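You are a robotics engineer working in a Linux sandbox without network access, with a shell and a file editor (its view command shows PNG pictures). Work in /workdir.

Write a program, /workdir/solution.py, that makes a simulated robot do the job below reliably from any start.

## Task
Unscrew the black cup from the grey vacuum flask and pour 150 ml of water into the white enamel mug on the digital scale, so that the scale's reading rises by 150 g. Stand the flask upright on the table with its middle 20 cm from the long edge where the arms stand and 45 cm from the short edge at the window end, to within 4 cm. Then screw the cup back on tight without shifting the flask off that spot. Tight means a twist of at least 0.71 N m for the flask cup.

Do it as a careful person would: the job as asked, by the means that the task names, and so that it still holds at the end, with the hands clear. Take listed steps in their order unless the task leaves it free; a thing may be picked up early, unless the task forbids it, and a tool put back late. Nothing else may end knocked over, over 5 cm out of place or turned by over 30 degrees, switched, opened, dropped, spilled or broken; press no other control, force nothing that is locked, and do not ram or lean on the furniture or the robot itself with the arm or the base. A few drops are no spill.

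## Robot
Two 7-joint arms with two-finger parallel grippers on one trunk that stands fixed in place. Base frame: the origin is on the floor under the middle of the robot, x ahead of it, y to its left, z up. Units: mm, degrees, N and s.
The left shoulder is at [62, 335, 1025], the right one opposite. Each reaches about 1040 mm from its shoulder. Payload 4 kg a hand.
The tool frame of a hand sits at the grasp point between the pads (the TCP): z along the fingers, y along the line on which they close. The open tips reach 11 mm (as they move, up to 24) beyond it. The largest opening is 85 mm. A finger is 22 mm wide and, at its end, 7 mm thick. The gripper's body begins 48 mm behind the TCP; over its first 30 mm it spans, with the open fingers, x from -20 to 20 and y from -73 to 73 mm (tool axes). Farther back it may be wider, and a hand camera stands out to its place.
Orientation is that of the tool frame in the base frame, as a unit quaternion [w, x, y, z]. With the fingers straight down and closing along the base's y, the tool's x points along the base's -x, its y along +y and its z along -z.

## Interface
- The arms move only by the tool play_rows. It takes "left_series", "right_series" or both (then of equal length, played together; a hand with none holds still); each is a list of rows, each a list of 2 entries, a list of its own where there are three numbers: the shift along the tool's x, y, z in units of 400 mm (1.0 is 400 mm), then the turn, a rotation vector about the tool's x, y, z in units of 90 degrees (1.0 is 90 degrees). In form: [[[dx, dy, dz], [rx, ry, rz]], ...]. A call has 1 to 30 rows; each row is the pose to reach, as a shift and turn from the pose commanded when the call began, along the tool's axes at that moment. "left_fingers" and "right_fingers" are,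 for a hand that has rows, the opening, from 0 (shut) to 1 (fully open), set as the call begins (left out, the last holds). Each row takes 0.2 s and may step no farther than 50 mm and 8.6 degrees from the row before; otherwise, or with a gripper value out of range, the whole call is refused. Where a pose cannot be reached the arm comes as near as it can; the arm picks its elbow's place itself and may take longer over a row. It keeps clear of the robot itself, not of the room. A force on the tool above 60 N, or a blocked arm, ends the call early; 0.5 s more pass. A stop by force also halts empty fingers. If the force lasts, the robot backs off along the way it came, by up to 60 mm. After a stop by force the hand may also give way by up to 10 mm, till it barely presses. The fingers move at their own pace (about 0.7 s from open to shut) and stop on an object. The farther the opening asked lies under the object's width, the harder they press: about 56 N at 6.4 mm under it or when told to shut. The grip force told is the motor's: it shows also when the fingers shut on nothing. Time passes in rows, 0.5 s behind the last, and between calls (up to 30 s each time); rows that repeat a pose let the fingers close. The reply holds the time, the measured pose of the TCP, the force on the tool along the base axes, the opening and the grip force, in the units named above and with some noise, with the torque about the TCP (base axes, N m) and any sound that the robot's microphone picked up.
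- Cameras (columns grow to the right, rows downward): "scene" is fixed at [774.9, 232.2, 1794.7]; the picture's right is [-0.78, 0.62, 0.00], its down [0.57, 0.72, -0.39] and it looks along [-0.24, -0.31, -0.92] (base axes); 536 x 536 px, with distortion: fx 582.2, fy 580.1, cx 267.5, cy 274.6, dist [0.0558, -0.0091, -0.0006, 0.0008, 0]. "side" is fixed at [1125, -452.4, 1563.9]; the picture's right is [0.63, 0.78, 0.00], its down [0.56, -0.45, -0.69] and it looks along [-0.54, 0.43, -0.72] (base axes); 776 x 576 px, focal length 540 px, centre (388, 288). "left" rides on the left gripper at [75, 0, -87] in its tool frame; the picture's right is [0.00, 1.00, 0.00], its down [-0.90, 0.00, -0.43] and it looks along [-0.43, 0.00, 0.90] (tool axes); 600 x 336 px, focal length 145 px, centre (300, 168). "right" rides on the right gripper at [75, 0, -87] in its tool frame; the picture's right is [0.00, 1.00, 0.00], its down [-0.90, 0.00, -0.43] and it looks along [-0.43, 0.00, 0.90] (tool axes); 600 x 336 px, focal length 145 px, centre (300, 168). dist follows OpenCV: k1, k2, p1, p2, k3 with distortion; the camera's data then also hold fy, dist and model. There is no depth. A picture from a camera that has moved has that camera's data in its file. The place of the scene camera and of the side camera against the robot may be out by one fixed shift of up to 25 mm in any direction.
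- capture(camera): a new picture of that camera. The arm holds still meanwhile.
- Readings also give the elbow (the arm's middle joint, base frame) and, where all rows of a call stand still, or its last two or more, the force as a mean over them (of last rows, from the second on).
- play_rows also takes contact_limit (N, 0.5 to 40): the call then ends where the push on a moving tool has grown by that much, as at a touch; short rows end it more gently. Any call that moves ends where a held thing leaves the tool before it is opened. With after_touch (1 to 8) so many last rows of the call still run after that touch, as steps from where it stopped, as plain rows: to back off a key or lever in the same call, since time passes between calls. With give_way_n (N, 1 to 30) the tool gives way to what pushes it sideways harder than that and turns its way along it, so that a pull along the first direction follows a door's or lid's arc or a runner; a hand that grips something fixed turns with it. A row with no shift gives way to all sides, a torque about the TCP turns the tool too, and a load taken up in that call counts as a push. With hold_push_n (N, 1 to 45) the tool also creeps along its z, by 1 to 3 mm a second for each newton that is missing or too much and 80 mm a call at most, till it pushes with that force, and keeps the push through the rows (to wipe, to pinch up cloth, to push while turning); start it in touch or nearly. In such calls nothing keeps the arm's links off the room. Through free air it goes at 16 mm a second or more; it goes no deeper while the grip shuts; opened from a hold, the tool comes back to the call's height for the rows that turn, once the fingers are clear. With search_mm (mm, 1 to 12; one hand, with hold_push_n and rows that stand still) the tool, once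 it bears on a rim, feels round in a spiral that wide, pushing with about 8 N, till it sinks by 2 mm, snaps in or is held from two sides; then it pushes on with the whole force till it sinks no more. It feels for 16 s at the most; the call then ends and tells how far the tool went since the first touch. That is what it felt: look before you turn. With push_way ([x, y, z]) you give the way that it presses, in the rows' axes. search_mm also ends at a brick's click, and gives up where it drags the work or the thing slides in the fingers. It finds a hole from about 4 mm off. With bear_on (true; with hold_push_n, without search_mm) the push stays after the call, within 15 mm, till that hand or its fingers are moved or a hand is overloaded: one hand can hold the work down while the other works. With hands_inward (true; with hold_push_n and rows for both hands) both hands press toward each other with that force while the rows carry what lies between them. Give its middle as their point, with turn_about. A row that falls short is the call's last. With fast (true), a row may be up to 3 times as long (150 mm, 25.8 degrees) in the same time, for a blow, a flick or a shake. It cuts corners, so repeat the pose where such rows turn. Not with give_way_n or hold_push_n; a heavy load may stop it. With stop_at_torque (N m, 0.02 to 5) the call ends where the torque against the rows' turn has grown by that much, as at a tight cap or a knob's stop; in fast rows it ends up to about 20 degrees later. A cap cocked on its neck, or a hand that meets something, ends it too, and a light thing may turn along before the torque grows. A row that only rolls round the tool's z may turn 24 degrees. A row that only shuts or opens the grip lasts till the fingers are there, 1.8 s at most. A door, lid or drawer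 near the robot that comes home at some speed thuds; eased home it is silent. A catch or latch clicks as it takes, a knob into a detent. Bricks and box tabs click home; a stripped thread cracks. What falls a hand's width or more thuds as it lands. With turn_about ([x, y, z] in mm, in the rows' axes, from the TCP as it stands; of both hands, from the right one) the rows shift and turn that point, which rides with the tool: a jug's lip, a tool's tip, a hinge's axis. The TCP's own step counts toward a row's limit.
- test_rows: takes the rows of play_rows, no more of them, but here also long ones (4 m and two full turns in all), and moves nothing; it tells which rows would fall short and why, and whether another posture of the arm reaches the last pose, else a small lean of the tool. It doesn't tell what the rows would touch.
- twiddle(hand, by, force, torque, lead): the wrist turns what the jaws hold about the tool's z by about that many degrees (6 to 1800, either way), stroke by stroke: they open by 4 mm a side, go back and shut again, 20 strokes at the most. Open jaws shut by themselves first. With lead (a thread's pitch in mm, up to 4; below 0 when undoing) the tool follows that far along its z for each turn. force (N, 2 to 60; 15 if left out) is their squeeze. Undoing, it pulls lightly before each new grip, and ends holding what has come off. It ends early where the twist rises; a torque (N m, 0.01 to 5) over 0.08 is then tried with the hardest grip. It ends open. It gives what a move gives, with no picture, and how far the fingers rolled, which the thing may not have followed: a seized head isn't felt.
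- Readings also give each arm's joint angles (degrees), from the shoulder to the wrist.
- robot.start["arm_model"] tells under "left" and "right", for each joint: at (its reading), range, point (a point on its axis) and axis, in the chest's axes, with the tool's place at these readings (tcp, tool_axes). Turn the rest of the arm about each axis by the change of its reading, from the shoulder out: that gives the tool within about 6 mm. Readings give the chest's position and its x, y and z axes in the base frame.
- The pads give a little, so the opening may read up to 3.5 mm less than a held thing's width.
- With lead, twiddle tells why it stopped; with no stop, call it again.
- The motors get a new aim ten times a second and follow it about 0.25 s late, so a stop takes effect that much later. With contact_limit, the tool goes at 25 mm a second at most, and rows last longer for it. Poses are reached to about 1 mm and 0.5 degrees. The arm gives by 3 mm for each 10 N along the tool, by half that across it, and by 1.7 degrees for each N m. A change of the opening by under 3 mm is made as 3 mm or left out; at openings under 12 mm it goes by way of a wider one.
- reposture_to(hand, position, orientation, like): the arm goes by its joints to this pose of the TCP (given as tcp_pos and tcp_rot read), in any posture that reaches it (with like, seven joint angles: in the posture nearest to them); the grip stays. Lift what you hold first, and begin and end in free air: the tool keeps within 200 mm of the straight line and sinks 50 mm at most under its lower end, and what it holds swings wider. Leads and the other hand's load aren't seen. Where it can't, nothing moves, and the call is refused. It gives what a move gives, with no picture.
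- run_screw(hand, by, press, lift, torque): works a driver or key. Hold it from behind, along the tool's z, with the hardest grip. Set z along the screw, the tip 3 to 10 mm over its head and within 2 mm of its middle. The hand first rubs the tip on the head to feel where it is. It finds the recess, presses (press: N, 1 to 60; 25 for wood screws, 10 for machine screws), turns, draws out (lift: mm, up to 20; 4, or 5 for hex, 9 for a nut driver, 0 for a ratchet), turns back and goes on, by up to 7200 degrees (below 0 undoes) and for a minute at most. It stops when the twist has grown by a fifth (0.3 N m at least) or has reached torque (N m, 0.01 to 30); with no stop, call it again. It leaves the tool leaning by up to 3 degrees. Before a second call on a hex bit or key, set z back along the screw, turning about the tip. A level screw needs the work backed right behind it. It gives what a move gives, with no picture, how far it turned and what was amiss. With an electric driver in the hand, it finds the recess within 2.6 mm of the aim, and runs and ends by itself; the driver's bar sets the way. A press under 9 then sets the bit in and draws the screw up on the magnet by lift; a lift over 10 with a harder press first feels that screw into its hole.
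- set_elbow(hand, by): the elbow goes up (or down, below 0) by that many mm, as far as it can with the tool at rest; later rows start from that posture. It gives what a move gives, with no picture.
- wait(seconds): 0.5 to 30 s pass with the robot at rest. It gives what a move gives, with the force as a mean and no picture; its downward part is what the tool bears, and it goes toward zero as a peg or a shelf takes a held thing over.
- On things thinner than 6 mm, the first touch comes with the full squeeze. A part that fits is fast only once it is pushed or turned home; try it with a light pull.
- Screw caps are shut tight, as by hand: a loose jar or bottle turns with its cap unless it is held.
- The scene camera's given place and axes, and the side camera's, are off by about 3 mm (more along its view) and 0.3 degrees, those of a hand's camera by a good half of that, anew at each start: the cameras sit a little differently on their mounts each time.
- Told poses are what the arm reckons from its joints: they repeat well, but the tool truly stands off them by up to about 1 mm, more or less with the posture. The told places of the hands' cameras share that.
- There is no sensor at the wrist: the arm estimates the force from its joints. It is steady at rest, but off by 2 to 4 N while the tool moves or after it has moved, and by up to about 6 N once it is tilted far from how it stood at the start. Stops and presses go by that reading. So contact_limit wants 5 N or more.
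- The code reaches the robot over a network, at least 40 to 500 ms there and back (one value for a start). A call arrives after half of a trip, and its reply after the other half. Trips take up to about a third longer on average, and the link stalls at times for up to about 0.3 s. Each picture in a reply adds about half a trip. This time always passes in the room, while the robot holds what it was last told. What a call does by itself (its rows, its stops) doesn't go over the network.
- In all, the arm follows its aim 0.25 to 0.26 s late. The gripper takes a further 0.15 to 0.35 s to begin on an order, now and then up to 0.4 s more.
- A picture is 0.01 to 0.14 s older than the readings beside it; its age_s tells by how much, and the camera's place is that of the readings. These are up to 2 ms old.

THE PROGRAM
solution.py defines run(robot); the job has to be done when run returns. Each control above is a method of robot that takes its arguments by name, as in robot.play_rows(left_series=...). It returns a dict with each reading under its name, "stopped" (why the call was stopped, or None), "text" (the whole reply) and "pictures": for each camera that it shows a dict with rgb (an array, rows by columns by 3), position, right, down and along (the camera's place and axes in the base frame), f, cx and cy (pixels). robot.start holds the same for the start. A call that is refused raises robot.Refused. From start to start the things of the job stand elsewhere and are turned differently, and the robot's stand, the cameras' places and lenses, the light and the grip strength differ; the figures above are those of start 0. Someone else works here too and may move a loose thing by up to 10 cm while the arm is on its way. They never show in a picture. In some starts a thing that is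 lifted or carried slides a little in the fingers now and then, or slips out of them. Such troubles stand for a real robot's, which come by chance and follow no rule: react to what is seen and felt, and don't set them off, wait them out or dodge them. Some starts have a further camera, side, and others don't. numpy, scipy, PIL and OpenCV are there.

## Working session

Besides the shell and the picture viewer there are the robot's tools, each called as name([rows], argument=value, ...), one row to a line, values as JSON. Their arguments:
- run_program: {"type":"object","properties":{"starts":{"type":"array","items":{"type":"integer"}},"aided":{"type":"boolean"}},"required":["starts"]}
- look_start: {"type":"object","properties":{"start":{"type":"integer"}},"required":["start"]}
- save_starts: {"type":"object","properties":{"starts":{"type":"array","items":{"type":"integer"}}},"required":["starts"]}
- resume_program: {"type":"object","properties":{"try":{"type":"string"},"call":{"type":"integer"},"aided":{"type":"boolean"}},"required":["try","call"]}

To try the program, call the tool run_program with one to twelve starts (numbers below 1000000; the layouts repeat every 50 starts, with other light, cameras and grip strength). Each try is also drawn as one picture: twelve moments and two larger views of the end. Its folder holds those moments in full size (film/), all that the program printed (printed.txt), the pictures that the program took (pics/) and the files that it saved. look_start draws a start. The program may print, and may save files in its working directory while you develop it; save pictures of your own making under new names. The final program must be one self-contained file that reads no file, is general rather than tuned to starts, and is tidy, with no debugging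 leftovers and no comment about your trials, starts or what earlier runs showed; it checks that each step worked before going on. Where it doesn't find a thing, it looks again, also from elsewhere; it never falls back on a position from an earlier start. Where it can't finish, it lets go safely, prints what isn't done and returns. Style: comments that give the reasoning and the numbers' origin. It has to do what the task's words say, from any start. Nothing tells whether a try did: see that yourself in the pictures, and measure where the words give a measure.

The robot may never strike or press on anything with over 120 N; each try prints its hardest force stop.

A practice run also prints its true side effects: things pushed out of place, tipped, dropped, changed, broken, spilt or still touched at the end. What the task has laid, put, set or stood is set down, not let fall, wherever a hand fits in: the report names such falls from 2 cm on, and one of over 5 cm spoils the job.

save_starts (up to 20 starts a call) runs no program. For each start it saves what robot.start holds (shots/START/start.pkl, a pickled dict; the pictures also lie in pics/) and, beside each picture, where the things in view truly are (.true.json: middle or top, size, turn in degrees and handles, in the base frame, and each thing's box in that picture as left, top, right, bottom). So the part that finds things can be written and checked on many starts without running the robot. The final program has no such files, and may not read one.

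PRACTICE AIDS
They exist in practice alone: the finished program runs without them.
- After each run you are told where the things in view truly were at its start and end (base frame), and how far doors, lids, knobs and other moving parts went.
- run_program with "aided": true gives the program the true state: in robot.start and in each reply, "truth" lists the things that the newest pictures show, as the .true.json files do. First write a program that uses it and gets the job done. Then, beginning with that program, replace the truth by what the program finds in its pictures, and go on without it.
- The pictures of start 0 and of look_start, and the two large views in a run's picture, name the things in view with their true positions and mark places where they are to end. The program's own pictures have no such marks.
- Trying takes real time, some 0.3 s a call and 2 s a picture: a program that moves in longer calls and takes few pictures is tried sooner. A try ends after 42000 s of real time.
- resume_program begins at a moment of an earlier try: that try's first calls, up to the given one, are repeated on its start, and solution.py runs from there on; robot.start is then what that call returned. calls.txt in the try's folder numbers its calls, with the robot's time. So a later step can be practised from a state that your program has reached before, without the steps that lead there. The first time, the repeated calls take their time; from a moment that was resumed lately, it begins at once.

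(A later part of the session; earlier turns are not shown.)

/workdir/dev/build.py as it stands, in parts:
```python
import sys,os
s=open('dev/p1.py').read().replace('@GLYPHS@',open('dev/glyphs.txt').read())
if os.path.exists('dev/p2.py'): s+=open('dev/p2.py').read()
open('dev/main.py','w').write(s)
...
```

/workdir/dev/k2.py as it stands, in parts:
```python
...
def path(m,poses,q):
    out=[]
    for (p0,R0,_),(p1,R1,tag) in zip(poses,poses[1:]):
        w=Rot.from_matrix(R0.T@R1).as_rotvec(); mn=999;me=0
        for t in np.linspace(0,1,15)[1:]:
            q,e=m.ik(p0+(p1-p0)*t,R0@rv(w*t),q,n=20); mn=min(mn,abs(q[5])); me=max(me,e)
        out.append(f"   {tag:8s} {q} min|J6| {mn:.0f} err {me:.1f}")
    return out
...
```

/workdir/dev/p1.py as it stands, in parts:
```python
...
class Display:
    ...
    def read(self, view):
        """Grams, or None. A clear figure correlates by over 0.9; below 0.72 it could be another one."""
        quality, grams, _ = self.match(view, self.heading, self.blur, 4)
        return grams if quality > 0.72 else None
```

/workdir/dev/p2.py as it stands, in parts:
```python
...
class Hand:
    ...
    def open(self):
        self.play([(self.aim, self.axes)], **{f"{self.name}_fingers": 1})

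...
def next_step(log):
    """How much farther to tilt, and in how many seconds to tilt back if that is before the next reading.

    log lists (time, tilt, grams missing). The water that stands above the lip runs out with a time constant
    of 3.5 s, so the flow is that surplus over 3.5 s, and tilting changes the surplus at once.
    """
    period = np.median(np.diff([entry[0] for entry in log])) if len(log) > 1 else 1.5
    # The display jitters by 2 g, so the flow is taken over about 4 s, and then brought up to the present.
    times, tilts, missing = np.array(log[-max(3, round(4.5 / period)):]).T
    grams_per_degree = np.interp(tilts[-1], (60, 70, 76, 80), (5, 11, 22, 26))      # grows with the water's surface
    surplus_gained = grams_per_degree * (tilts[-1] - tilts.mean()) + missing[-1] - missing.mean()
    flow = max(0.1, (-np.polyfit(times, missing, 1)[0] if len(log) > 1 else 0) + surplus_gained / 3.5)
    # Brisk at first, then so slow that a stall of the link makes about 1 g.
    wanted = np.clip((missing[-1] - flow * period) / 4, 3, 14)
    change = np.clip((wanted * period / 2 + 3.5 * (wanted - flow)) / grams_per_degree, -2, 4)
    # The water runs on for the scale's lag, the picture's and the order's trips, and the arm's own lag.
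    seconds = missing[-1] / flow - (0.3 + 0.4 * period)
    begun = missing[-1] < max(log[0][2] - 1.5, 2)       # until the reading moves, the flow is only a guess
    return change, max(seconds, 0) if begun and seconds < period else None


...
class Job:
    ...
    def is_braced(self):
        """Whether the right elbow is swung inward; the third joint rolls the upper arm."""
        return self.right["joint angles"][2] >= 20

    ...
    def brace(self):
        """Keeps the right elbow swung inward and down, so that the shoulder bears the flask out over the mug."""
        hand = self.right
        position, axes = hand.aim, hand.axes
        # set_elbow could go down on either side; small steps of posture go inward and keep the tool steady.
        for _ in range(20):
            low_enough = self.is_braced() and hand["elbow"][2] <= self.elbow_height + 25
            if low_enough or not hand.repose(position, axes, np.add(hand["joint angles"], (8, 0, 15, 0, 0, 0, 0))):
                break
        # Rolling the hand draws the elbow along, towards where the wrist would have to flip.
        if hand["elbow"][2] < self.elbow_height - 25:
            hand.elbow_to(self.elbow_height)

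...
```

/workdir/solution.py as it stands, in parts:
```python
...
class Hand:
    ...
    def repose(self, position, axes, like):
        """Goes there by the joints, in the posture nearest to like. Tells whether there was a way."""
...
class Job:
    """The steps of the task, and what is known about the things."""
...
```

```bash
cd /workdir && cat runs/023_start4711/printed.txt; cut -c1-160 runs/023_start4711/calls.txt | sed -n 60,260p
```

```text
The scale's reading rose by 150 g.
All done.
60 119.7 s play_rows
61 122.6 s play_rows
62 124.7 s play_rows
63 127.6 s play_rows
64 128.7 s play_rows
65 129.5 s play_rows
66 131.1 s play_rows
67 134.1 s play_rows
68 136.0 s play_rows
69 138.9 s play_rows
70 140.0 s play_rows
71 141.4 s play_rows
72 141.4 s capture
73 143.6 s play_rows
74 144.9 s play_rows
75 147.3 s play_rows
76 150.0 s play_rows
77 153.0 s play_rows
78 153.1 s capture
79 153.6 s capture
80 153.7 s capture
81 153.8 s capture
82 154.9 s play_rows
83 155.0 s capture
84 159.3 s play_rows
85 159.4 s capture
86 160.8 s reposture_to
87 162.1 s reposture_to
88 163.3 s reposture_to
89 165.2 s reposture_to
90 166.4 s reposture_to
91 167.5 s reposture_to
92 168.7 s reposture_to
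93 169.8 s reposture_to
94 170.9 s reposture_to
95 172.1 s reposture_to
96 173.8 s reposture_to
97 174.8 s reposture_to
98 175.8 s reposture_to
99 176.7 s reposture_to
100 177.7 s reposture_to
101 178.4 s play_rows
102 178.5 s capture
103 180.9 s play_rows
104 180.9 s capture
105 181.2 s capture
106 182.2 s play_rows
107 183.7 s play_rows
108 184.5 s reposture_to
109 185.5 s reposture_to
110 186.3 s reposture_to
111 187.1 s reposture_to
112 187.8 s reposture_to
113 188.6 s reposture_to
114 189.3 s reposture_to
115 190.1 s reposture_to
116 190.9 s reposture_to
117 191.7 s reposture_to
118 192.6 s reposture_to
119 193.3 s reposture_to
120 194.1 s reposture_to
121 194.9 s reposture_to
122 195.6 s reposture_to
123 196.4 s reposture_to
124 197.1 s reposture_to
125 197.9 s reposture_to
126 198.6 s reposture_to
127 199.4 s reposture_to
128 200.9 s play_rows
129 201.8 s reposture_to
130 202.5 s reposture_to
131 203.3 s reposture_to
132 204.0 s reposture_to
133 204.8 s reposture_to
134 205.5 s reposture_to
135 206.3 s reposture_to
136 207.1 s reposture_to
137 207.8 s reposture_to
138 208.6 s reposture_to
139 209.3 s reposture_to
140 210.1 s reposture_to
141 210.8 s reposture_to
142 211.6 s reposture_to
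143 212.3 s reposture_to
144 213.1 s reposture_to
145 213.8 s reposture_to
146 214.6 s reposture_to
147 215.4 s reposture_to
148 216.1 s reposture_to
149 217.6 s play_rows
150 218.4 s reposture_to
151 219.1 s reposture_to
152 219.9 s reposture_to
153 220.6 s reposture_to
154 221.4 s reposture_to
155 222.1 s reposture_to
156 223.1 s reposture_to
157 223.8 s reposture_to
158 224.6 s reposture_to
159 225.3 s reposture_to
160 226.1 s reposture_to
161 226.8 s reposture_to
162 227.6 s reposture_to
163 228.3 s reposture_to
164 229.1 s reposture_to
165 229.9 s reposture_to
166 230.7 s reposture_to
167 231.4 s reposture_to
168 232.1 s reposture_to
169 232.9 s reposture_to
170 232.9 s capture
171 233.9 s play_rows
172 234.0 s capture
173 234.8 s reposture_to
174 235.5 s reposture_to
175 236.3 s reposture_to
176 237.0 s reposture_to
177 237.8 s reposture_to
178 238.5 s reposture_to
179 239.3 s reposture_to
180 240.0 s reposture_to
181 240.8 s reposture_to
182 241.6 s reposture_to
183 242.3 s reposture_to
184 243.1 s reposture_to
185 243.8 s reposture_to
186 244.6 s reposture_to
187 245.4 s reposture_to
188 246.1 s reposture_to
189 246.9 s reposture_to
190 247.6 s reposture_to
191 248.4 s reposture_to
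192 249.1 s reposture_to
193 249.9 s play_rows
194 249.9 s capture
195 251.3 s reposture_to
196 252.2 s play_rows
197 252.2 s capture
198 253.8 s play_rows
199 253.9 s capture
200 254.7 s play_rows
201 254.7 s capture
202 255.5 s play_rows
203 255.6 s capture
204 256.3 s play_rows
205 256.4 s capture
206 257.9 s play_rows
207 258.0 s capture
208 258.8 s play_rows
209 258.8 s capture
210 259.6 s play_rows
211 259.7 s capture
212 260.5 s play_rows
213 260.5 s capture
214 261.3 s play_rows
215 261.4 s capture
216 262.1 s play_rows
217 262.2 s capture
218 263.0 s play_rows
219 263.0 s capture
220 263.8 s play_rows
221 263.9 s capture
222 264.6 s play_rows
223 264.7 s capture
224 265.5 s play_rows
225 265.5 s capture
226 266.3 s play_rows
227 266.4 s capture
228 267.2 s play_rows
229 267.2 s capture
230 268.0 s play_rows
231 268.1 s capture
232 268.9 s play_rows
233 268.9 s capture
234 269.7 s play_rows
235 269.8 s capture
236 270.6 s play_rows
237 270.6 s capture
238 271.4 s play_rows
239 271.5 s capture
240 272.4 s play_rows
241 272.5 s capture
242 273.3 s play_rows
243 273.3 s capture
244 274.1 s play_rows
245 274.2 s capture
246 274.9 s play_rows
247 275.0 s capture
248 275.8 s play_rows
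249 275.9 s capture
250 276.8 s play_rows
251 276.9 s capture
252 277.7 s play_rows
253 277.7 s capture
254 278.5 s play_rows
255 278.5 s capture
256 279.3 s play_rows
257 279.4 s capture
258 280.2 s play_rows
259 280.2 s capture
260 281.0 s play_rows
```

```bash
cd /workdir && cp dev/final_v1.py solution.py && cat >> solution.py <<'EOF'


def run(robot):
    job = Job(robot)
    hand = job.right
    position, axes = hand.aim, hand.axes
    print(hand["elbow"], hand["joint angles"], hand["tcp_pos"])
    for i in range(12):
        ok = hand.repose(position, axes, np.add(hand["joint angles"], (8, 0, 15, 0, 0, 0, 0)))
        print(i, ok, hand["elbow"], hand["joint angles"], hand["tcp_pos"], hand["ft_force"])
EOF
```

```text
(no output)
```

resume_program(try="023_start4711", call=107)

```text
start 4711: the program ran to its end; ended at 194 s after 12 calls; force stops 0; side effects: flask is still touched; flask/cap is still touched; picture: runs/024_start4711/film.png
truly, at the start (base frame, mm): vacuum flask middle [801.0, -163.0, 876.0], turned 55.0 degrees; enamel mug middle [918.0, 105.0, 808.0], turned -90.0 degrees; work table front top [860.0, 0.0, 750.0], turned -90.0 degrees
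truly, at the end (base frame, mm): vacuum flask middle [894.0, -34.0, 902.0], turned -1.0 degrees; enamel mug middle [918.0, 105.0, 808.0], turned -90.0 degrees; work table front top [860.0, 0.0, 750.0], turned -90.0 degrees; flask cup middle [765.0, 228.0, 839.0], turned 33.0 degrees; digital scale tare button middle [814.0, 65.0, 769.0], slid to -0.0 (shut 0.0, open 2.0); digital scale middle [900.0, 120.0, 759.0], turned -90.0 degrees; heaped strip middle [972.0, 355.0, 756.0], turned -54.0 degrees; heaped strip middle [938.0, 401.0, 758.0], turned -58.0 degrees; heaped strip middle [978.0, 359.0, 758.0], turned -36.0 degrees; heaped strip middle [965.0, 381.0, 756.0], turned -30.0 degrees; heaped strip middle [982.0, 364.0, 756.0], turned 56.0 degrees; heaped strip middle [978.0, 375.0, 760.0], turned -15.0 degrees; heaped strip middle [975.0, 378.0, 752.0], turned -43.0 degrees; heaped strip middle [976.0, 389.0, 754.0], turned -37.0 degrees; heaped strip middle [955.0, 425.0, 766.0], turned -13.0 degrees; heaped strip middle [1028.0, 285.0, 756.0], turned -38.0 degrees
truly, parts that move: digital scale tare button slides from 0 (shut) to 2 (open) mm: -0 at the start, -0 to -0 on the way, -0 at the end
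[303.1, 13.9, 1024.9] [56.0, 89.3, 61.4, 59.2, -98.4, -25.9, 37.3] [892.4, -36.3, 891.5]
0 True [300.0, 15.0, 1020.1] [56.4, 89.8, 63.0, 59.2, -100.4, -25.0, 37.9] [892.4, -36.0, 892.0] [2.3, 0.7, -6.3]
1 True [299.1, 17.0, 1015.1] [56.7, 90.5, 64.5, 59.2, -102.3, -24.1, 38.4] [892.5, -36.0, 891.5] [2.4, -0.1, -7.5]
2 True [299.1, 17.0, 1015.1] [56.7, 90.5, 64.4, 59.1, -102.3, -24.1, 38.4] [892.6, -36.1, 891.2] [2.7, -0.1, -7.6]
3 True [299.1, 17.0, 1015.1] [56.7, 90.5, 64.4, 59.1, -102.3, -24.1, 38.4] [892.6, -36.1, 891.3] [2.7, -0.2, -7.7]
4 True [299.1, 17.0, 1015.1] [56.7, 90.5, 64.4, 59.1, -102.3, -24.1, 38.4] [892.6, -36.1, 891.3] [2.7, -0.2, -7.6]
5 True [299.1, 17.0, 1015.1] [56.7, 90.5, 64.4, 59.1, -102.3, -24.1, 38.4] [892.6, -36.1, 891.3] [2.7, -0.1, -7.7]
6 True [299.1, 17.0, 1015.1] [56.7, 90.5, 64.4, 59.1, -102.3, -24.1, 38.4] [892.6, -36.1, 891.3] [2.6, 0.0, -7.7]
7 True [299.1, 17.0, 1015.1] [56.7, 90.5, 64.4, 59.1, -102.3, -24.1, 38.4] [892.6, -36.1, 891.3] [2.7, -0.1, -7.8]
8 True [299.1, 17.0, 1015.1] [56.7, 90.5, 64.4, 59.1, -102.3, -24.1, 38.4] [892.6, -36.1, 891.3] [2.6, -0.1, -7.7]
9 True [299.1, 17.0, 1015.1] [56.7, 90.5, 64.4, 59.1, -102.3, -24.1, 38.4] [892.6, -36.1, 891.3] [2.6, -0.1, -7.7]
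10 True [299.1, 17.0, 1015.1] [56.7, 90.5, 64.4, 59.1, -102.3, -24.1, 38.4] [892.6, -36.1, 891.3] [2.6, -0.1, -7.7]
11 True [299.1, 17.0, 1015.1] [56.7, 90.5, 64.4, 59.1, -102.3, -24.1, 38.4] [892.6, -36.1, 891.3] [2.7, -0.1, -7.8]
```

```bash
cd /workdir && cat dev/ed.py && cat dev/build.py | head -30 && python3 - <<'EOF'
import sys
sys.path.insert(0, 'dev')
import re
for f in ('dev/p1.py', 'dev/p2.py'):
    s = open(f).read()
    old = '''            low_enough = self.is_braced() and hand["elbow"][2] <= self.elbow_height + 25
            if low_enough or not hand.repose(position, axes, np.add(hand["joint angles"], (8, 0, 15, 0, 0, 0, 0))):
                break
'''
    new = '''            angles = hand["joint angles"]
            low_enough = self.is_braced() and hand["elbow"][2] <= self.elbow_height + 25
            if low_enough or not hand.repose(position, axes, np.add(angles, (8, 0, 15, 0, 0, 0, 0))):
                break
            if np.allclose(hand["joint angles"], angles, atol=0.3):     # it goes no farther at this pose
                break
'''
    print(f, s.count(old), s.count('(0.3 + 0.4 * period)'))
    s = s.replace(old, new).replace('(0.3 + 0.4 * period)', '(0.5 + 0.4 * period)')
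    open(f, 'w').write(s)
EOF
tail -5 dev/p1.py | cat -A | cut -c1-100; head -4 dev/p2.py | cat -A | cut -c1-100
```

```text
def edit(path,*pairs):
    s=open(path).read()
    for a,b in zip(pairs[::2],pairs[1::2]):
        if isinstance(a,tuple):
            i=s.index(a[0]); j=s.index(a[1],i); s=s[:i]+b+s[j:]
        else:
            assert s.count(a)==1,(s.count(a),a); s=s.replace(a,b)
    open(path,'w').write(s)
import sys,os
s=open('dev/p1.py').read().replace('@GLYPHS@',open('dev/glyphs.txt').read())
if os.path.exists('dev/p2.py'): s+=open('dev/p2.py').read()
open('dev/main.py','w').write(s)
if len(sys.argv)>1 and sys.argv[1]!='final': s+='\n\n'+f'MODE={sys.argv[1]!r}\n'+open('dev/debug.py').read()
if len(sys.argv)>1: open('solution.py','w').write(s)
dev/p1.py 0 0
dev/p2.py 1 1
        """Grams, or None. A clear figure correlates by over 0.9; below 0.72 it could be another one
        quality, grams, _ = self.match(view, self.heading, self.blur, 4)$
        return grams if quality > 0.72 else None$
$
$
$
# ------------------------------------------------------------------------------------------------ m
$
class Hand:$
```

```bash
cd /workdir && sed -i '1{/^$/d}' dev/p2.py && python3 dev/build.py final && diff dev/final_v1.py solution.py; python3 -m pyflakes solution.py 2>&1 | head; python3 -c "import ast;ast.parse(open('solution.py').read())"; awk 'length>120' solution.py | grep -v '^[.0-9]*$' | head; cp solution.py dev/final_v2.py; cat dev/endtile.py
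```

```text
404d403
< 
542c541
<     seconds = missing[-1] / flow - (0.3 + 0.4 * period)
---
>     seconds = missing[-1] / flow - (0.5 + 0.4 * period)
754a754
>             angles = hand["joint angles"]
756c756,758
<             if low_enough or not hand.repose(position, axes, np.add(hand["joint angles"], (8, 0, 15, 0, 0, 0, 0))):
---
>             if low_enough or not hand.repose(position, axes, np.add(angles, (8, 0, 15, 0, 0, 0, 0))):
>                 break
>             if np.allclose(hand["joint angles"], angles, atol=0.3):     # it goes no farther at this pose
python3.13: No module named pyflakes
import sys,glob,json; sys.path.insert(0,'dev')
from main import *
from PIL import Image,ImageDraw
D=sorted(glob.glob(f'runs/{sys.argv[1]}_*')); W=Image.new('RGB',(1200,130*((len(D)+2)//3)))
for i,d in enumerate(D):
    L=[f for f in sorted(glob.glob(d+'/pics/*_left.png')) if json.load(open(f[:-3]+'json'))['position'][2]<975]
    for k,f in enumerate((L[0],L[-1])):
        W.paste(Image.open(f).convert('RGB').crop((260,88,340,140)).resize((198,128),Image.BICUBIC),(i%3*400+k*198,i//3*130))
    ImageDraw.Draw(W).text((i%3*400+3,i//3*130+2),d.split('start')[1],fill='yellow')
W.save('dev/z.png')
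```

run_program(starts=[5211,5324,5406,5533])

```text
start 5211: the program ran to its end; ended at 423 s after 271 calls; force stops 0; side effects: none; picture: runs/025_start5211/film.png
truly, at the start (base frame, mm): vacuum flask middle [801.0, -163.0, 876.0], turned 55.0 degrees; enamel mug middle [918.0, 105.0, 808.0], turned -90.0 degrees; work table front top [860.0, 0.0, 750.0], turned -90.0 degrees
truly, at the end (base frame, mm): vacuum flask middle [901.0, -59.0, 876.0], turned -8.0 degrees; enamel mug middle [918.0, 105.0, 808.0], turned -90.0 degrees; work table front top [860.0, 0.0, 750.0], turned -90.0 degrees; flask cup middle [901.0, -59.0, 982.0], turned 38.0 degrees; marker pen middle [775.0, -320.0, 759.0], turned -70.0 degrees; digital scale tare button middle [814.0, 65.0, 769.0], slid to -0.0 (shut 0.0, open 2.0); rag middle [939.0, -330.0, 751.0], its own corners [[886.0, -257.0, 751.0], [895.0, -406.0, 751.0], [899.0, -408.0, 753.0], [886.0, -260.0, 753.0]], 53% lying open; pick-up magnet middle [810.0, -430.0, 785.0], turned -90.0 degrees; digital scale middle [900.0, 120.0, 759.0], turned -90.0 degrees; counting tub middle [1100.0, -200.0, 775.0], turned -87.0 degrees; reject tub middle [1100.0, -385.0, 775.0], turned -94.0 degrees
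truly, parts that move: digital scale tare button slides from 0 (shut) to 2 (open) mm: -0 at the start, -0 to -0 on the way, -0 at the end
The scale's reading rose by 153 g.
All done.

start 5324: the program ran to its end; ended at 397 s after 289 calls; force stops 0; side effects: none; picture: runs/025_start5324/film.png
truly, at the start (base frame, mm): vacuum flask middle [695.0, -298.0, 876.0], turned -173.0 degrees; enamel mug middle [818.0, 5.0, 808.0], turned -90.0 degrees; work table front top [760.0, -100.0, 750.0], turned -90.0 degrees; flask cup middle [695.0, -298.0, 982.0], turned -173.0 degrees
truly, at the end (base frame, mm): vacuum flask middle [802.0, -150.0, 876.0], turned 146.0 degrees; enamel mug middle [818.0, 5.0, 808.0], turned -90.0 degrees; work table front top [760.0, -100.0, 750.0], turned -90.0 degrees; flask cup middle [802.0, -150.0, 982.0], turned -149.0 degrees; marker pen middle [675.0, -420.0, 759.0], turned -70.0 degrees; digital scale tare button middle [714.0, -35.0, 769.0], slid to -0.0 (shut 0.0, open 2.0); rag middle [839.0, -430.0, 751.0], its own corners [[786.0, -357.0, 751.0], [795.0, -506.0, 751.0], [799.0, -509.0, 753.0], [786.0, -360.0, 753.0]], 53% lying open; pick-up magnet middle [710.0, -530.0, 785.0], turned -90.0 degrees; digital scale middle [800.0, 20.0, 759.0], turned -90.0 degrees; counting tub middle [1000.0, -300.0, 775.0], turned -87.0 degrees; reject tub middle [1000.0, -485.0, 775.0], turned -94.0 degrees
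truly, parts that move: digital scale tare button slides from 0 (shut) to 2 (open) mm: -0 at the start, -0 to -0 on the way, -0 at the end
The scale's reading rose by 149 g.
All done.

start 5406: the program ran to its end; ended at 396 s after 304 calls; force stops 0; side effects: none; picture: runs/025_start5406/film.png
truly, at the start (base frame, mm): vacuum flask middle [739.0, -291.0, 876.0], turned 95.0 degrees; enamel mug middle [918.0, 5.0, 808.0], turned -90.0 degrees; work table front top [860.0, -100.0, 750.0], turned -90.0 degrees; flask cup middle [739.0, -291.0, 982.0], turned 95.0 degrees
truly, at the end (base frame, mm): vacuum flask middle [900.0, -147.0, 876.0], turned 43.0 degrees; enamel mug middle [918.0, 5.0, 808.0], turned -90.0 degrees; work table front top [860.0, -100.0, 750.0], turned -90.0 degrees; flask cup middle [900.0, -147.0, 982.0], turned 99.0 degrees; marker pen middle [775.0, -420.0, 759.0], turned -70.0 degrees; digital scale tare button middle [814.0, -35.0, 769.0], slid to -0.0 (shut 0.0, open 2.0); rag middle [939.0, -430.0, 751.0], its own corners [[886.0, -357.0, 751.0], [895.0, -506.0, 751.0], [899.0, -509.0, 753.0], [886.0, -360.0, 753.0]], 53% lying open; digital scale middle [900.0, 20.0, 759.0], turned -90.0 degrees; pick-up magnet middle [810.0, -530.0, 785.0], turned -90.0 degrees; counting tub middle [1100.0, -300.0, 775.0], turned -87.0 degrees; reject tub middle [1100.0, -485.0, 775.0], turned -94.0 degrees; heaped strip middle [1032.0, 173.0, 755.0], turned 1.0 degrees; heaped strip middle [1028.0, 185.0, 756.0], turned -38.0 degrees; heaped strip middle [1035.0, 182.0, 751.0], turned -60.0 degrees; heaped strip middle [1031.0, 192.0, 755.0], turned -48.0 degrees; heaped strip middle [1040.0, 184.0, 753.0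], turned -38.0 degrees
truly, parts that move: digital scale tare button slides from 0 (shut) to 2 (open) mm: -0 at the start, -0 to -0 on the way, -0 at the end
The scale's reading rose by 151 g.
All done.

start 5533: the program ran to its end; ended at 370 s after 293 calls; force stops 0; side effects: none; picture: runs/025_start5533/film.png
truly, at the start (base frame, mm): vacuum flask middle [760.0, -81.0, 876.0], turned -129.0 degrees; enamel mug middle [818.0, 55.0, 808.0], turned -90.0 degrees; work table front top [760.0, -50.0, 750.0], turned -90.0 degrees
truly, at the end (base frame, mm): vacuum flask middle [803.0, -112.0, 876.0], turned 170.0 degrees; enamel mug middle [818.0, 55.0, 808.0], turned -90.0 degrees; work table front top [760.0, -50.0, 750.0], turned -90.0 degrees; flask cup middle [803.0, -112.0, 982.0], turned -142.0 degrees; marker pen middle [675.0, -370.0, 759.0], turned -70.0 degrees; digital scale tare button middle [714.0, 15.0, 769.0], slid to -0.0 (shut 0.0, open 2.0); rag middle [839.0, -380.0, 751.0], its own corners [[786.0, -307.0, 751.0], [795.0, -456.0, 751.0], [799.0, -459.0, 753.0], [786.0, -310.0, 753.0]], 53% lying open; pick-up magnet middle [710.0, -480.0, 785.0], turned -90.0 degrees; digital scale middle [800.0, 70.0, 759.0], turned -90.0 degrees; counting tub middle [1000.0, -250.0, 775.0], turned -87.0 degrees; reject tub middle [1000.0, -435.0, 775.0], turned -94.0 degrees
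truly, parts that move: digital scale tare button slides from 0 (shut) to 2 (open) mm: -0 at the start, -0 to -0 on the way, -0 at the end
The scale's reading rose by 150 g.
All done.
```

run_program(starts=[40,41,42,43,44,45,46,47,48,49])

```text
start 40: the program ran to its end; ended at 361 s after 283 calls; force stops 0; side effects: none; picture: runs/026_start40/film.png
truly, at the start (base frame, mm): vacuum flask middle [740.0, -234.0, 876.0], turned 137.0 degrees; enamel mug middle [868.0, 55.0, 808.0], turned -90.0 degrees; work table front top [810.0, -50.0, 750.0], turned -90.0 degrees
truly, at the end (base frame, mm): vacuum flask middle [850.0, -104.0, 876.0], turned 92.0 degrees; enamel mug middle [868.0, 55.0, 808.0], turned -90.0 degrees; work table front top [810.0, -50.0, 750.0], turned -90.0 degrees; flask cup middle [850.0, -104.0, 982.0], turned 137.0 degrees; marker pen middle [725.0, -370.0, 759.0], turned -70.0 degrees; digital scale tare button middle [764.0, 15.0, 769.0], slid to -0.0 (shut 0.0, open 2.0); rag middle [889.0, -380.0, 751.0], its own corners [[836.0, -307.0, 751.0], [845.0, -456.0, 751.0], [849.0, -459.0, 753.0], [836.0, -310.0, 753.0]], 53% lying open; pick-up magnet middle [760.0, -480.0, 785.0], turned -90.0 degrees; digital scale middle [850.0, 70.0, 759.0], turned -90.0 degrees; counting tub middle [1050.0, -250.0, 775.0], turned -87.0 degrees; reject tub middle [1050.0, -435.0, 775.0], turned -94.0 degrees
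truly, parts that move: digital scale tare button slides from 0 (shut) to 2 (open) mm: -0 at the start, -0 to -0 on the way, -0 at the end
The scale's reading rose by 152 g.
All done.

start 41: the program ran to its end; ended at 390 s after 282 calls; force stops 0; side effects: none; picture: runs/026_start41/film.png
truly, at the start (base frame, mm): vacuum flask middle [821.0, -96.0, 876.0], turned 130.0 degrees; enamel mug middle [818.0, 55.0, 808.0], turned -90.0 degrees; work table front top [760.0, -50.0, 750.0], turned -90.0 degrees
truly, at the end (base frame, mm): vacuum flask middle [805.0, -105.0, 876.0], turned 68.0 degrees; enamel mug middle [818.0, 55.0, 808.0], turned -90.0 degrees; work table front top [760.0, -50.0, 750.0], turned -90.0 degrees; flask cup middle [805.0, -105.0, 982.0], turned 109.0 degrees; marker pen middle [675.0, -370.0, 759.0], turned -70.0 degrees; digital scale tare button middle [714.0, 15.0, 769.0], slid to -0.0 (shut 0.0, open 2.0); rag middle [839.0, -380.0, 751.0], its own corners [[786.0, -307.0, 751.0], [795.0, -456.0, 751.0], [799.0, -459.0, 753.0], [786.0, -310.0, 753.0]], 53% lying open; pick-up magnet middle [710.0, -480.0, 785.0], turned -90.0 degrees; digital scale middle [800.0, 70.0, 759.0], turned -90.0 degrees; counting tub middle [1000.0, -250.0, 775.0], turned -87.0 degrees; reject tub middle [1000.0, -435.0, 775.0], turned -94.0 degrees
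truly, parts that move: digital scale tare button slides from 0 (shut) to 2 (open) mm: -0 at the start, -0 to -0 on the way, -0 at the end
The scale's reading rose by 148 g.
All done.

start 42: the program ran to its end; ended at 419 s after 274 calls; force stops 0; side effects: none; picture: runs/026_start42/film.png
truly, at the start (base frame, mm): vacuum flask middle [694.0, -97.0, 876.0], turned 37.0 degrees; enamel mug middle [818.0, 55.0, 808.0], turned -90.0 degrees; work table front top [760.0, -50.0, 750.0], turned -90.0 degrees; flask cup middle [694.0, -97.0, 982.0], turned 37.0 degrees
truly, at the end (base frame, mm): vacuum flask middle [801.0, -107.0, 876.0], turned -9.0 degrees; enamel mug middle [818.0, 55.0, 808.0], turned -90.0 degrees; work table front top [760.0, -50.0, 750.0], turned -90.0 degrees; flask cup middle [801.0, -107.0, 982.0], turned 22.0 degrees; marker pen middle [675.0, -370.0, 759.0], turned -70.0 degrees; digital scale tare button middle [714.0, 15.0, 769.0], slid to -0.0 (shut 0.0, open 2.0); rag middle [839.0, -380.0, 751.0], its own corners [[786.0, -307.0, 751.0], [795.0, -456.0, 751.0], [799.0, -459.0, 753.0], [786.0, -310.0, 753.0]], 53% lying open; pick-up magnet middle [710.0, -480.0, 785.0], turned -90.0 degrees; digital scale middle [800.0, 70.0, 759.0], turned -90.0 degrees; counting tub middle [1000.0, -250.0, 775.0], turned -87.0 degrees; reject tub middle [1000.0, -435.0, 775.0], turned -94.0 degrees
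truly, parts that move: digital scale tare button slides from 0 (shut) to 2 (open) mm: -0 at the start, -0 to -0 on the way, -0 at the end
The scale's reading rose by 150 g.
All done.

start 43: the program ran to its end; ended at 348 s after 283 calls; force stops 0; side effects: none; picture: runs/026_start43/film.png
truly, at the start (base frame, mm): vacuum flask middle [930.0, -150.0, 876.0], turned 154.0 degrees; enamel mug middle [868.0, 55.0, 808.0], turned -90.0 degrees; work table front top [810.0, -50.0, 750.0], turned -90.0 degrees
truly, at the end (base frame, mm): vacuum flask middle [847.0, -100.0, 876.0], turned 120.0 degrees; enamel mug middle [868.0, 55.0, 808.0], turned -90.0 degrees; work table front top [810.0, -50.0, 750.0], turned -90.0 degrees; flask cup middle [847.0, -100.0, 982.0], turned 132.0 degrees; marker pen middle [725.0, -370.0, 759.0], turned -70.0 degrees; digital scale tare button middle [764.0, 15.0, 769.0], slid to -0.0 (shut 0.0, open 2.0); rag middle [889.0, -380.0, 751.0], its own corners [[836.0, -307.0, 751.0], [845.0, -456.0, 751.0], [849.0, -458.0, 753.0], [836.0, -310.0, 753.0]], 53% lying open; pick-up magnet middle [760.0, -480.0, 785.0], turned -90.0 degrees; digital scale middle [850.0, 70.0, 759.0], turned -90.0 degrees; counting tub middle [1050.0, -250.0, 775.0], turned -87.0 degrees; reject tub middle [1050.0, -435.0, 775.0], turned -94.0 degrees; heaped strip middle [982.0, 224.0, 755.0], turned 1.0 degrees
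truly, parts that move: digital scale tare button slides from 0 (shut) to 2 (open) mm: -0 at the start, -0 to -0 on the way, -0 at the end
The scale's reading rose by 149 g.
All done.

start 44: the program ran to its end; ended at 367 s after 259 calls; force stops 0; side effects: none; picture: runs/026_start44/film.png
truly, at the start (base frame, mm): vacuum flask middle [732.0, -148.0, 876.0], turned 20.0 degrees; enamel mug middle [918.0, 55.0, 808.0], turned -90.0 degrees; work table front top [860.0, -50.0, 750.0], turned -90.0 degrees; flask cup middle [732.0, -148.0, 982.0], turned 20.0 degrees
truly, at the end (base frame, mm): vacuum flask middle [900.0, -94.0, 876.0], turned -33.0 degrees; enamel mug middle [918.0, 55.0, 808.0], turned -90.0 degrees; work table front top [860.0, -50.0, 750.0], turned -90.0 degrees; flask cup middle [900.0, -94.0, 982.0], turned 24.0 degrees; marker pen middle [775.0, -370.0, 759.0], turned -70.0 degrees; digital scale tare button middle [814.0, 15.0, 769.0], slid to -0.0 (shut 0.0, open 2.0); rag middle [939.0, -380.0, 751.0], its own corners [[886.0, -307.0, 751.0], [895.0, -456.0, 751.0], [899.0, -459.0, 753.0], [886.0, -310.0, 753.0]], 53% lying open; digital scale middle [900.0, 70.0, 759.0], turned -90.0 degrees; pick-up magnet middle [810.0, -480.0, 785.0], turned -90.0 degrees; counting tub middle [1100.0, -250.0, 775.0], turned -87.0 degrees; reject tub middle [1100.0, -435.0, 775.0], turned -94.0 degrees; heaped strip middle [1032.0, 223.0, 755.0], turned 1.0 degrees; heaped strip middle [1028.0, 235.0, 756.0], turned -38.0 degrees; heaped strip middle [1035.0, 232.0, 751.0], turned -60.0 degrees; heaped strip middle [1031.0, 242.0, 755.0], turned -48.0 degrees; heaped strip middle [1040.0, 234.0, 753.0], turned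 -38.0 degrees
truly, parts that move: digital scale tare button slides from 0 (shut) to 2 (open) mm: -0 at the start, -0 to -0 on the way, -0 at the end
The scale's reading rose by 150 g.
All done.

start 45: the program ran to its end; ended at 420 s after 259 calls; force stops 0; side effects: none; picture: runs/026_start45/film.png
truly, at the start (base frame, mm): vacuum flask middle [921.0, -225.0, 876.0], turned 11.0 degrees; enamel mug middle [868.0, 55.0, 808.0], turned -90.0 degrees; work table front top [810.0, -50.0, 750.0], turned -90.0 degrees
truly, at the end (base frame, mm): vacuum flask middle [859.0, -96.0, 876.0], turned -34.0 degrees; enamel mug middle [868.0, 55.0, 808.0], turned -90.0 degrees; work table front top [810.0, -50.0, 750.0], turned -90.0 degrees; flask cup middle [859.0, -96.0, 982.0], turned 23.0 degrees; marker pen middle [725.0, -370.0, 759.0], turned -70.0 degrees; digital scale tare button middle [764.0, 15.0, 769.0], slid to -0.0 (shut 0.0, open 2.0); rag middle [889.0, -380.0, 751.0], its own corners [[836.0, -307.0, 751.0], [845.0, -456.0, 751.0], [849.0, -458.0, 753.0], [836.0, -310.0, 753.0]], 53% lying open; digital scale middle [850.0, 70.0, 759.0], turned -90.0 degrees; pick-up magnet middle [760.0, -480.0, 785.0], turned -90.0 degrees; counting tub middle [1050.0, -250.0, 775.0], turned -87.0 degrees; reject tub middle [1050.0, -435.0, 775.0], turned -94.0 degrees; heaped strip middle [982.0, 224.0, 755.0], turned 1.0 degrees; heaped strip middle [978.0, 235.0, 756.0], turned -38.0 degrees; heaped strip middle [985.0, 232.0, 751.0], turned -60.0 degrees; heaped strip middle [981.0, 242.0, 755.0], turned -48.0 degrees; heaped strip middle [990.0, 234.0, 753.0], turned -38.0 degrees
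truly, parts that move: digital scale tare button slides from 0 (shut) to 2 (open) mm: -0 at the start, -0 to -0 on the way, -0 at the end
The scale's reading rose by 150 g.
All done.

start 46: the program ran to its end; ended at 413 s after 285 calls; force stops 0; side effects: none; picture: runs/026_start46/film.png
truly, at the start (base frame, mm): vacuum flask middle [930.0, -281.0, 876.0], turned 20.0 degrees; enamel mug middle [918.0, 5.0, 808.0], turned -90.0 degrees; work table front top [860.0, -100.0, 750.0], turned -90.0 degrees
truly, at the end (base frame, mm): vacuum flask middle [902.0, -148.0, 876.0], turned -8.0 degrees; enamel mug middle [918.0, 5.0, 808.0], turned -90.0 degrees; work table front top [860.0, -100.0, 750.0], turned -90.0 degrees; flask cup middle [902.0, -148.0, 982.0], turned 30.0 degrees; marker pen middle [775.0, -420.0, 759.0], turned -70.0 degrees; digital scale tare button middle [814.0, -35.0, 769.0], slid to -0.0 (shut 0.0, open 2.0); rag middle [939.0, -430.0, 751.0], its own corners [[886.0, -357.0, 751.0], [895.0, -506.0, 751.0], [899.0, -509.0, 753.0], [886.0, -360.0, 753.0]], 53% lying open; pick-up magnet middle [810.0, -530.0, 785.0], turned -90.0 degrees; digital scale middle [900.0, 20.0, 759.0], turned -90.0 degrees; counting tub middle [1100.0, -300.0, 775.0], turned -87.0 degrees; reject tub middle [1100.0, -485.0, 775.0], turned -94.0 degrees
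truly, parts that move: digital scale tare button slides from 0 (shut) to 2 (open) mm: -0 at the start, -0 to -0 on the way, -0 at the end
The scale's reading rose by 149 g.
All done.

start 47: the program ran to its end; ended at 435 s after 287 calls; force stops 0; side effects: none; picture: runs/026_start47/film.png
truly, at the start (base frame, mm): vacuum flask middle [780.0, -78.0, 876.0], turned 86.0 degrees; enamel mug middle [818.0, 55.0, 808.0], turned -90.0 degrees; work table front top [760.0, -50.0, 750.0], turned -90.0 degrees; flask cup middle [780.0, -78.0, 982.0], turned 86.0 degrees
truly, at the end (base frame, mm): vacuum flask middle [802.0, -104.0, 876.0], turned 42.0 degrees; enamel mug middle [818.0, 55.0, 808.0], turned -90.0 degrees; work table front top [760.0, -50.0, 750.0], turned -90.0 degrees; flask cup middle [802.0, -104.0, 982.0], turned 77.0 degrees; marker pen middle [675.0, -370.0, 759.0], turned -70.0 degrees; digital scale tare button middle [714.0, 15.0, 769.0], slid to -0.0 (shut 0.0, open 2.0); rag middle [839.0, -380.0, 751.0], its own corners [[786.0, -307.0, 751.0], [795.0, -456.0, 751.0], [799.0, -458.0, 753.0], [786.0, -310.0, 753.0]], 53% lying open; pick-up magnet middle [710.0, -480.0, 785.0], turned -90.0 degrees; digital scale middle [800.0, 70.0, 759.0], turned -90.0 degrees; counting tub middle [1000.0, -250.0, 775.0], turned -87.0 degrees; reject tub middle [1000.0, -435.0, 775.0], turned -94.0 degrees
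truly, parts that move: digital scale tare button slides from 0 (shut) to 2 (open) mm: -0 at the start, -0 to -0 on the way, -0 at the end
The scale's reading rose by 151 g.
All done.

start 48: the program ran to its end; ended at 477 s after 290 calls; force stops 0; side effects: none; picture: runs/026_start48/film.png
truly, at the start (base frame, mm): vacuum flask middle [768.0, -161.0, 876.0], turned 7.0 degrees; enamel mug middle [818.0, 5.0, 808.0], turned -90.0 degrees; work table front top [760.0, -100.0, 750.0], turned -90.0 degrees
truly, at the end (base frame, mm): vacuum flask middle [799.0, -152.0, 876.0], turned -38.0 degrees; enamel mug middle [818.0, 5.0, 808.0], turned -90.0 degrees; work table front top [760.0, -100.0, 750.0], turned -90.0 degrees; flask cup middle [799.0, -152.0, 982.0], turned -2.0 degrees; marker pen middle [675.0, -420.0, 759.0], turned -70.0 degrees; digital scale tare button middle [714.0, -35.0, 769.0], slid to -0.0 (shut 0.0, open 2.0); rag middle [839.0, -430.0, 751.0], its own corners [[786.0, -357.0, 751.0], [795.0, -506.0, 751.0], [799.0, -509.0, 753.0], [786.0, -360.0, 753.0]], 53% lying open; pick-up magnet middle [710.0, -530.0, 785.0], turned -90.0 degrees; digital scale middle [800.0, 20.0, 759.0], turned -90.0 degrees; counting tub middle [1000.0, -300.0, 775.0], turned -87.0 degrees; reject tub middle [1000.0, -485.0, 775.0], turned -94.0 degrees; heaped strip middle [932.0, 173.0, 755.0], turned 1.0 degrees; heaped strip middle [928.0, 185.0, 756.0], turned -38.0 degrees
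truly, parts that move: digital scale tare button slides from 0 (shut) to 2 (open) mm: -0 at the start, -0 to -0 on the way, -0 at the end
The scale's reading rose by 152 g.
All done.

start 49: the program ran to its end; ended at 458 s after 251 calls; force stops 0; side effects: none; picture: runs/026_start49/film.png
truly, at the start (base frame, mm): vacuum flask middle [845.0, -120.0, 876.0], turned 18.0 degrees; enamel mug middle [918.0, 55.0, 808.0], turned -90.0 degrees; work table front top [860.0, -50.0, 750.0], turned -90.0 degrees
truly, at the end (base frame, mm): vacuum flask middle [900.0, -104.0, 876.0], turned -34.0 degrees; enamel mug middle [918.0, 55.0, 808.0], turned -90.0 degrees; work table front top [860.0, -50.0, 750.0], turned -90.0 degrees; flask cup middle [900.0, -104.0, 982.0], turned 13.0 degrees; marker pen middle [775.0, -370.0, 759.0], turned -70.0 degrees; digital scale tare button middle [814.0, 15.0, 769.0], slid to -0.0 (shut 0.0, open 2.0); rag middle [939.0, -380.0, 751.0], its own corners [[886.0, -307.0, 751.0], [895.0, -456.0, 751.0], [899.0, -459.0, 753.0], [886.0, -310.0, 753.0]], 53% lying open; pick-up magnet middle [810.0, -480.0, 785.0], turned -90.0 degrees; digital scale middle [900.0, 70.0, 759.0], turned -90.0 degrees; counting tub middle [1100.0, -250.0, 775.0], turned -87.0 degrees; reject tub middle [1100.0, -435.0, 775.0], turned -94.0 degrees; heaped strip middle [1032.0, 223.0, 755.0], turned 1.0 degrees
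truly, parts that move: digital scale tare button slides from 0 (shut) to 2 (open) mm: -0 at the start, -0 to -0 on the way, -0 at the end
The scale's reading rose by 152 g.
All done.
```

```bash
cd /workdir && python3 dev/endtile.py 026 && python3 - <<'EOF'
import numpy as np
d={40:((850,-104),(810,-50)),41:((805,-105),(760,-50)),42:((801,-107),(760,-50)),43:((847,-100),(810,-50)),44:((900,-94),(860,-50)),45:((859,-96),(810,-50)),46:((902,-148),(860,-100)),47:((802,-104),(760,-50)),48:((799,-152),(760,-100)),49:((900,-104),(860,-50))}
for k,(f,t) in d.items(): print(k, round(np.hypot(f[0]-t[0]-40,f[1]-t[1]+50),1))
EOF
ls runs/026_start48; ls runs/026_start48/pics | head -8; cat runs/026_start48/pics/$(ls runs/026_start48/pics | grep json | sed -n 8p); sed -n 1,80p dev/debug.py
```

```text
40 4.0
41 7.1
42 7.1
43 3.0
44 6.0
45 9.8
46 2.8
47 4.5
48 2.2
49 4.0
calls.txt
film
film.png
pics
printed.txt
solution.py
000_left.json
000_left.png
000_right.json
000_right.png
000_scene.json
000_scene.png
000_side.json
000_side.png
{"position": [668.5, 125.4, 952.5], "right": [-0.9069, -0.4214, 0.003], "down": [-0.4149, 0.8917, -0.1812], "along": [0.0736, -0.1656, -0.9835], "f": 145.0, "cx": 300.0, "cy": 168.0, "age_s": 0.034}import json, sys, time, traceback
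np.set_printoptions(precision=1, suppress=True, linewidth=250)
def P(*a):
    with open('log.txt','a') as f: print(*a,file=f)
D=dict(n=0,truth={},t0=time.time())
def who():
    f=sys._getframe(2); o=[]
    while f:
        if type(f.f_locals.get('self')).__name__=='Job' and not f.f_code.co_name.startswith(('_','<')): o.append(f.f_code.co_name)
        f=f.f_back
    return '/'.join(o[:2][::-1])
_call=Hand.call
def _c(self,control,pose,**k):
    ok=_call(self,control,pose,**k); D['n']+=1; r=self.readings
    ex=[l for l in r['text'].split('\n') if not l.startswith(('left_','right_','time','chest','left joints','right joints'))]
    p,R=self.pose(); o=[f'{a}={b}' for a,b in k.items() if not a.endswith('series') and a not in('hand','position','orientation','like')]
    dp=p-pose[0]
    P(f"{D['n']:3d} t={r['time']:.1f} w={time.time()-D['t0']:.0f} {who()} {self.name[0].upper()} {control[:4]} p={p} dp={dp} az={heading_of(R[:,2]):.0f} F={np.array(self['ft_force'])} Tz={r['left_ft_torque'][2]:.2f},{r['right_ft_torque'][2]:.2f} o={self['opening']} J={np.round(self['joint angles']).astype(int)} e={self['elbow'][2]:.0f}",*o,*(['!!']+ex if ex else []))
    return ok
Hand.call=_c
def _look(self):
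    p,R=self.pose(); r=self.robot.capture(camera=self.name); D['n']+=1
    T={t['name']:t for t in r.get('truth',[]) if t['name'] in('vacuum flask','flask cup','enamel mug','digital scale')}; D['truth']=T
    with open('meta.jsonl','a') as f: f.write(json.dumps(dict(cam=self.name,n=D['n'],tag=who(),truth=T,**{k:v for k,v in self.readings.items() if k.endswith(('tcp_pos','tcp_rot','opening'))}))+'\n')
    return View(r['pictures'][self.name],p+R@CAMERA_MOUNT)
Hand.look=_look
def wrap_find(name):
    fn=getattr(Shape,name)
    def w(self,*a,**k):
        D['depth']=D.get('depth',0)+1; r=fn(self,*a,**k); D['depth']-=1
        if D['depth']==0:
            nm,tn,h={id(SHUT_FLASK):('shut','vacuum flask',126.5),id(OPEN_FLASK):('open','vacuum flask',126.5),id(CUP):('cup','flask cup',33),id(MUG):('mug','',40)}.get(id(self),('?','',0))
            t=D['truth'].get(tn); e=f"err={r[0]+h*r[1]-t['centre']} truetilt={t['tilt']}" if t else ''
            P(f"    FIND{D['n']} {who()} {nm} {name[5:]} {r[0]} tilt={np.degrees(np.arccos(r[1][2])):.1f} s={r[2]:.2f} {e}")
        return r
    setattr(Shape,name,w)
wrap_find('find'); wrap_find('find_held')
def trace(owner,name,extra=lambda *a:''):
    fn=getattr(owner,name) if owner else globals()[name]
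    def w(*a,**k):
        r=fn(*a,**k); P(f"    {name.upper()} ->",r if not isinstance(r,View) else '',extra(*a)); return r
    setattr(owner,name,w) if owner else globals().__setitem__(name,w)
for n in('find_table_edge','find_display'): trace(None,n)
trace(None,'next_step',lambda g:f'tilt={g[-1][1]:.2f} t={g[-1][0]} missing={g[-1][2]:.1f}')
trace(Display,'lock_on',lambda s,v:(s.middle,int(s.heading),s.blur,s.match(v,s.heading,s.blur,4)[1]))
trace(Display,'read',lambda s,v:f"q={s.match(v,s.heading,s.blur,4)[0]:.2f} n={D['n']}")
for n in('cup_is_free','cup_slide','tighten','weigh'): trace(Job,n)
trace(Job,'check_hold',lambda s:(s.hold[0],s.hold[1]*57.3)); trace(Job,'survey',lambda s:(s.corner,s.inward,s.flask,s.mug))
if MODE=='abort': Job.lower_cup=lambda *a:False
if MODE=='moved':
    rng=np.random.default_rng(); D['skip']=int(rng.integers(1,3))
    _fc=Job.find_corner
    def _find_corner(s,v):
        ok=_fc(s,v); D['skip']-=1; P('    CORNER',s.corner,ok); return ok and D['skip']<0
    Job.find_corner=_find_corner
    _sv=Job.survey
    def _survey(s):
        _sv(s); d=95*towards(rng.uniform(0,360)); s.flask=s.flask+d; print('flask belief shifted',d)
    Job.survey=_survey
    _pr=Job.pour
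    def pour(self):
        d=70*towards(rng.uniform(100,250)); self.display.middle=self.display.middle+d; print('display belief shifted',d); _pr(self)
    Job.pour=pour
if MODE in('dry','abort','moved'):
    def _dose(self,grams,goal):
        for i in range(12): self.tilt_to(45+i*1.4); self.left.call('wait',(self.left.aim,self.left.axes),seconds=1)
        self.display.read(self.left.look()); D['fake']=150
    Job.dose=_dose
    _weigh=Job.weigh; Job.weigh=lambda s:_weigh(s)+D.get('fake',0)
_run=run
def run(robot):
    try: _run(robot)
    except Exception: print(traceback.format_exc()[-900:])
```

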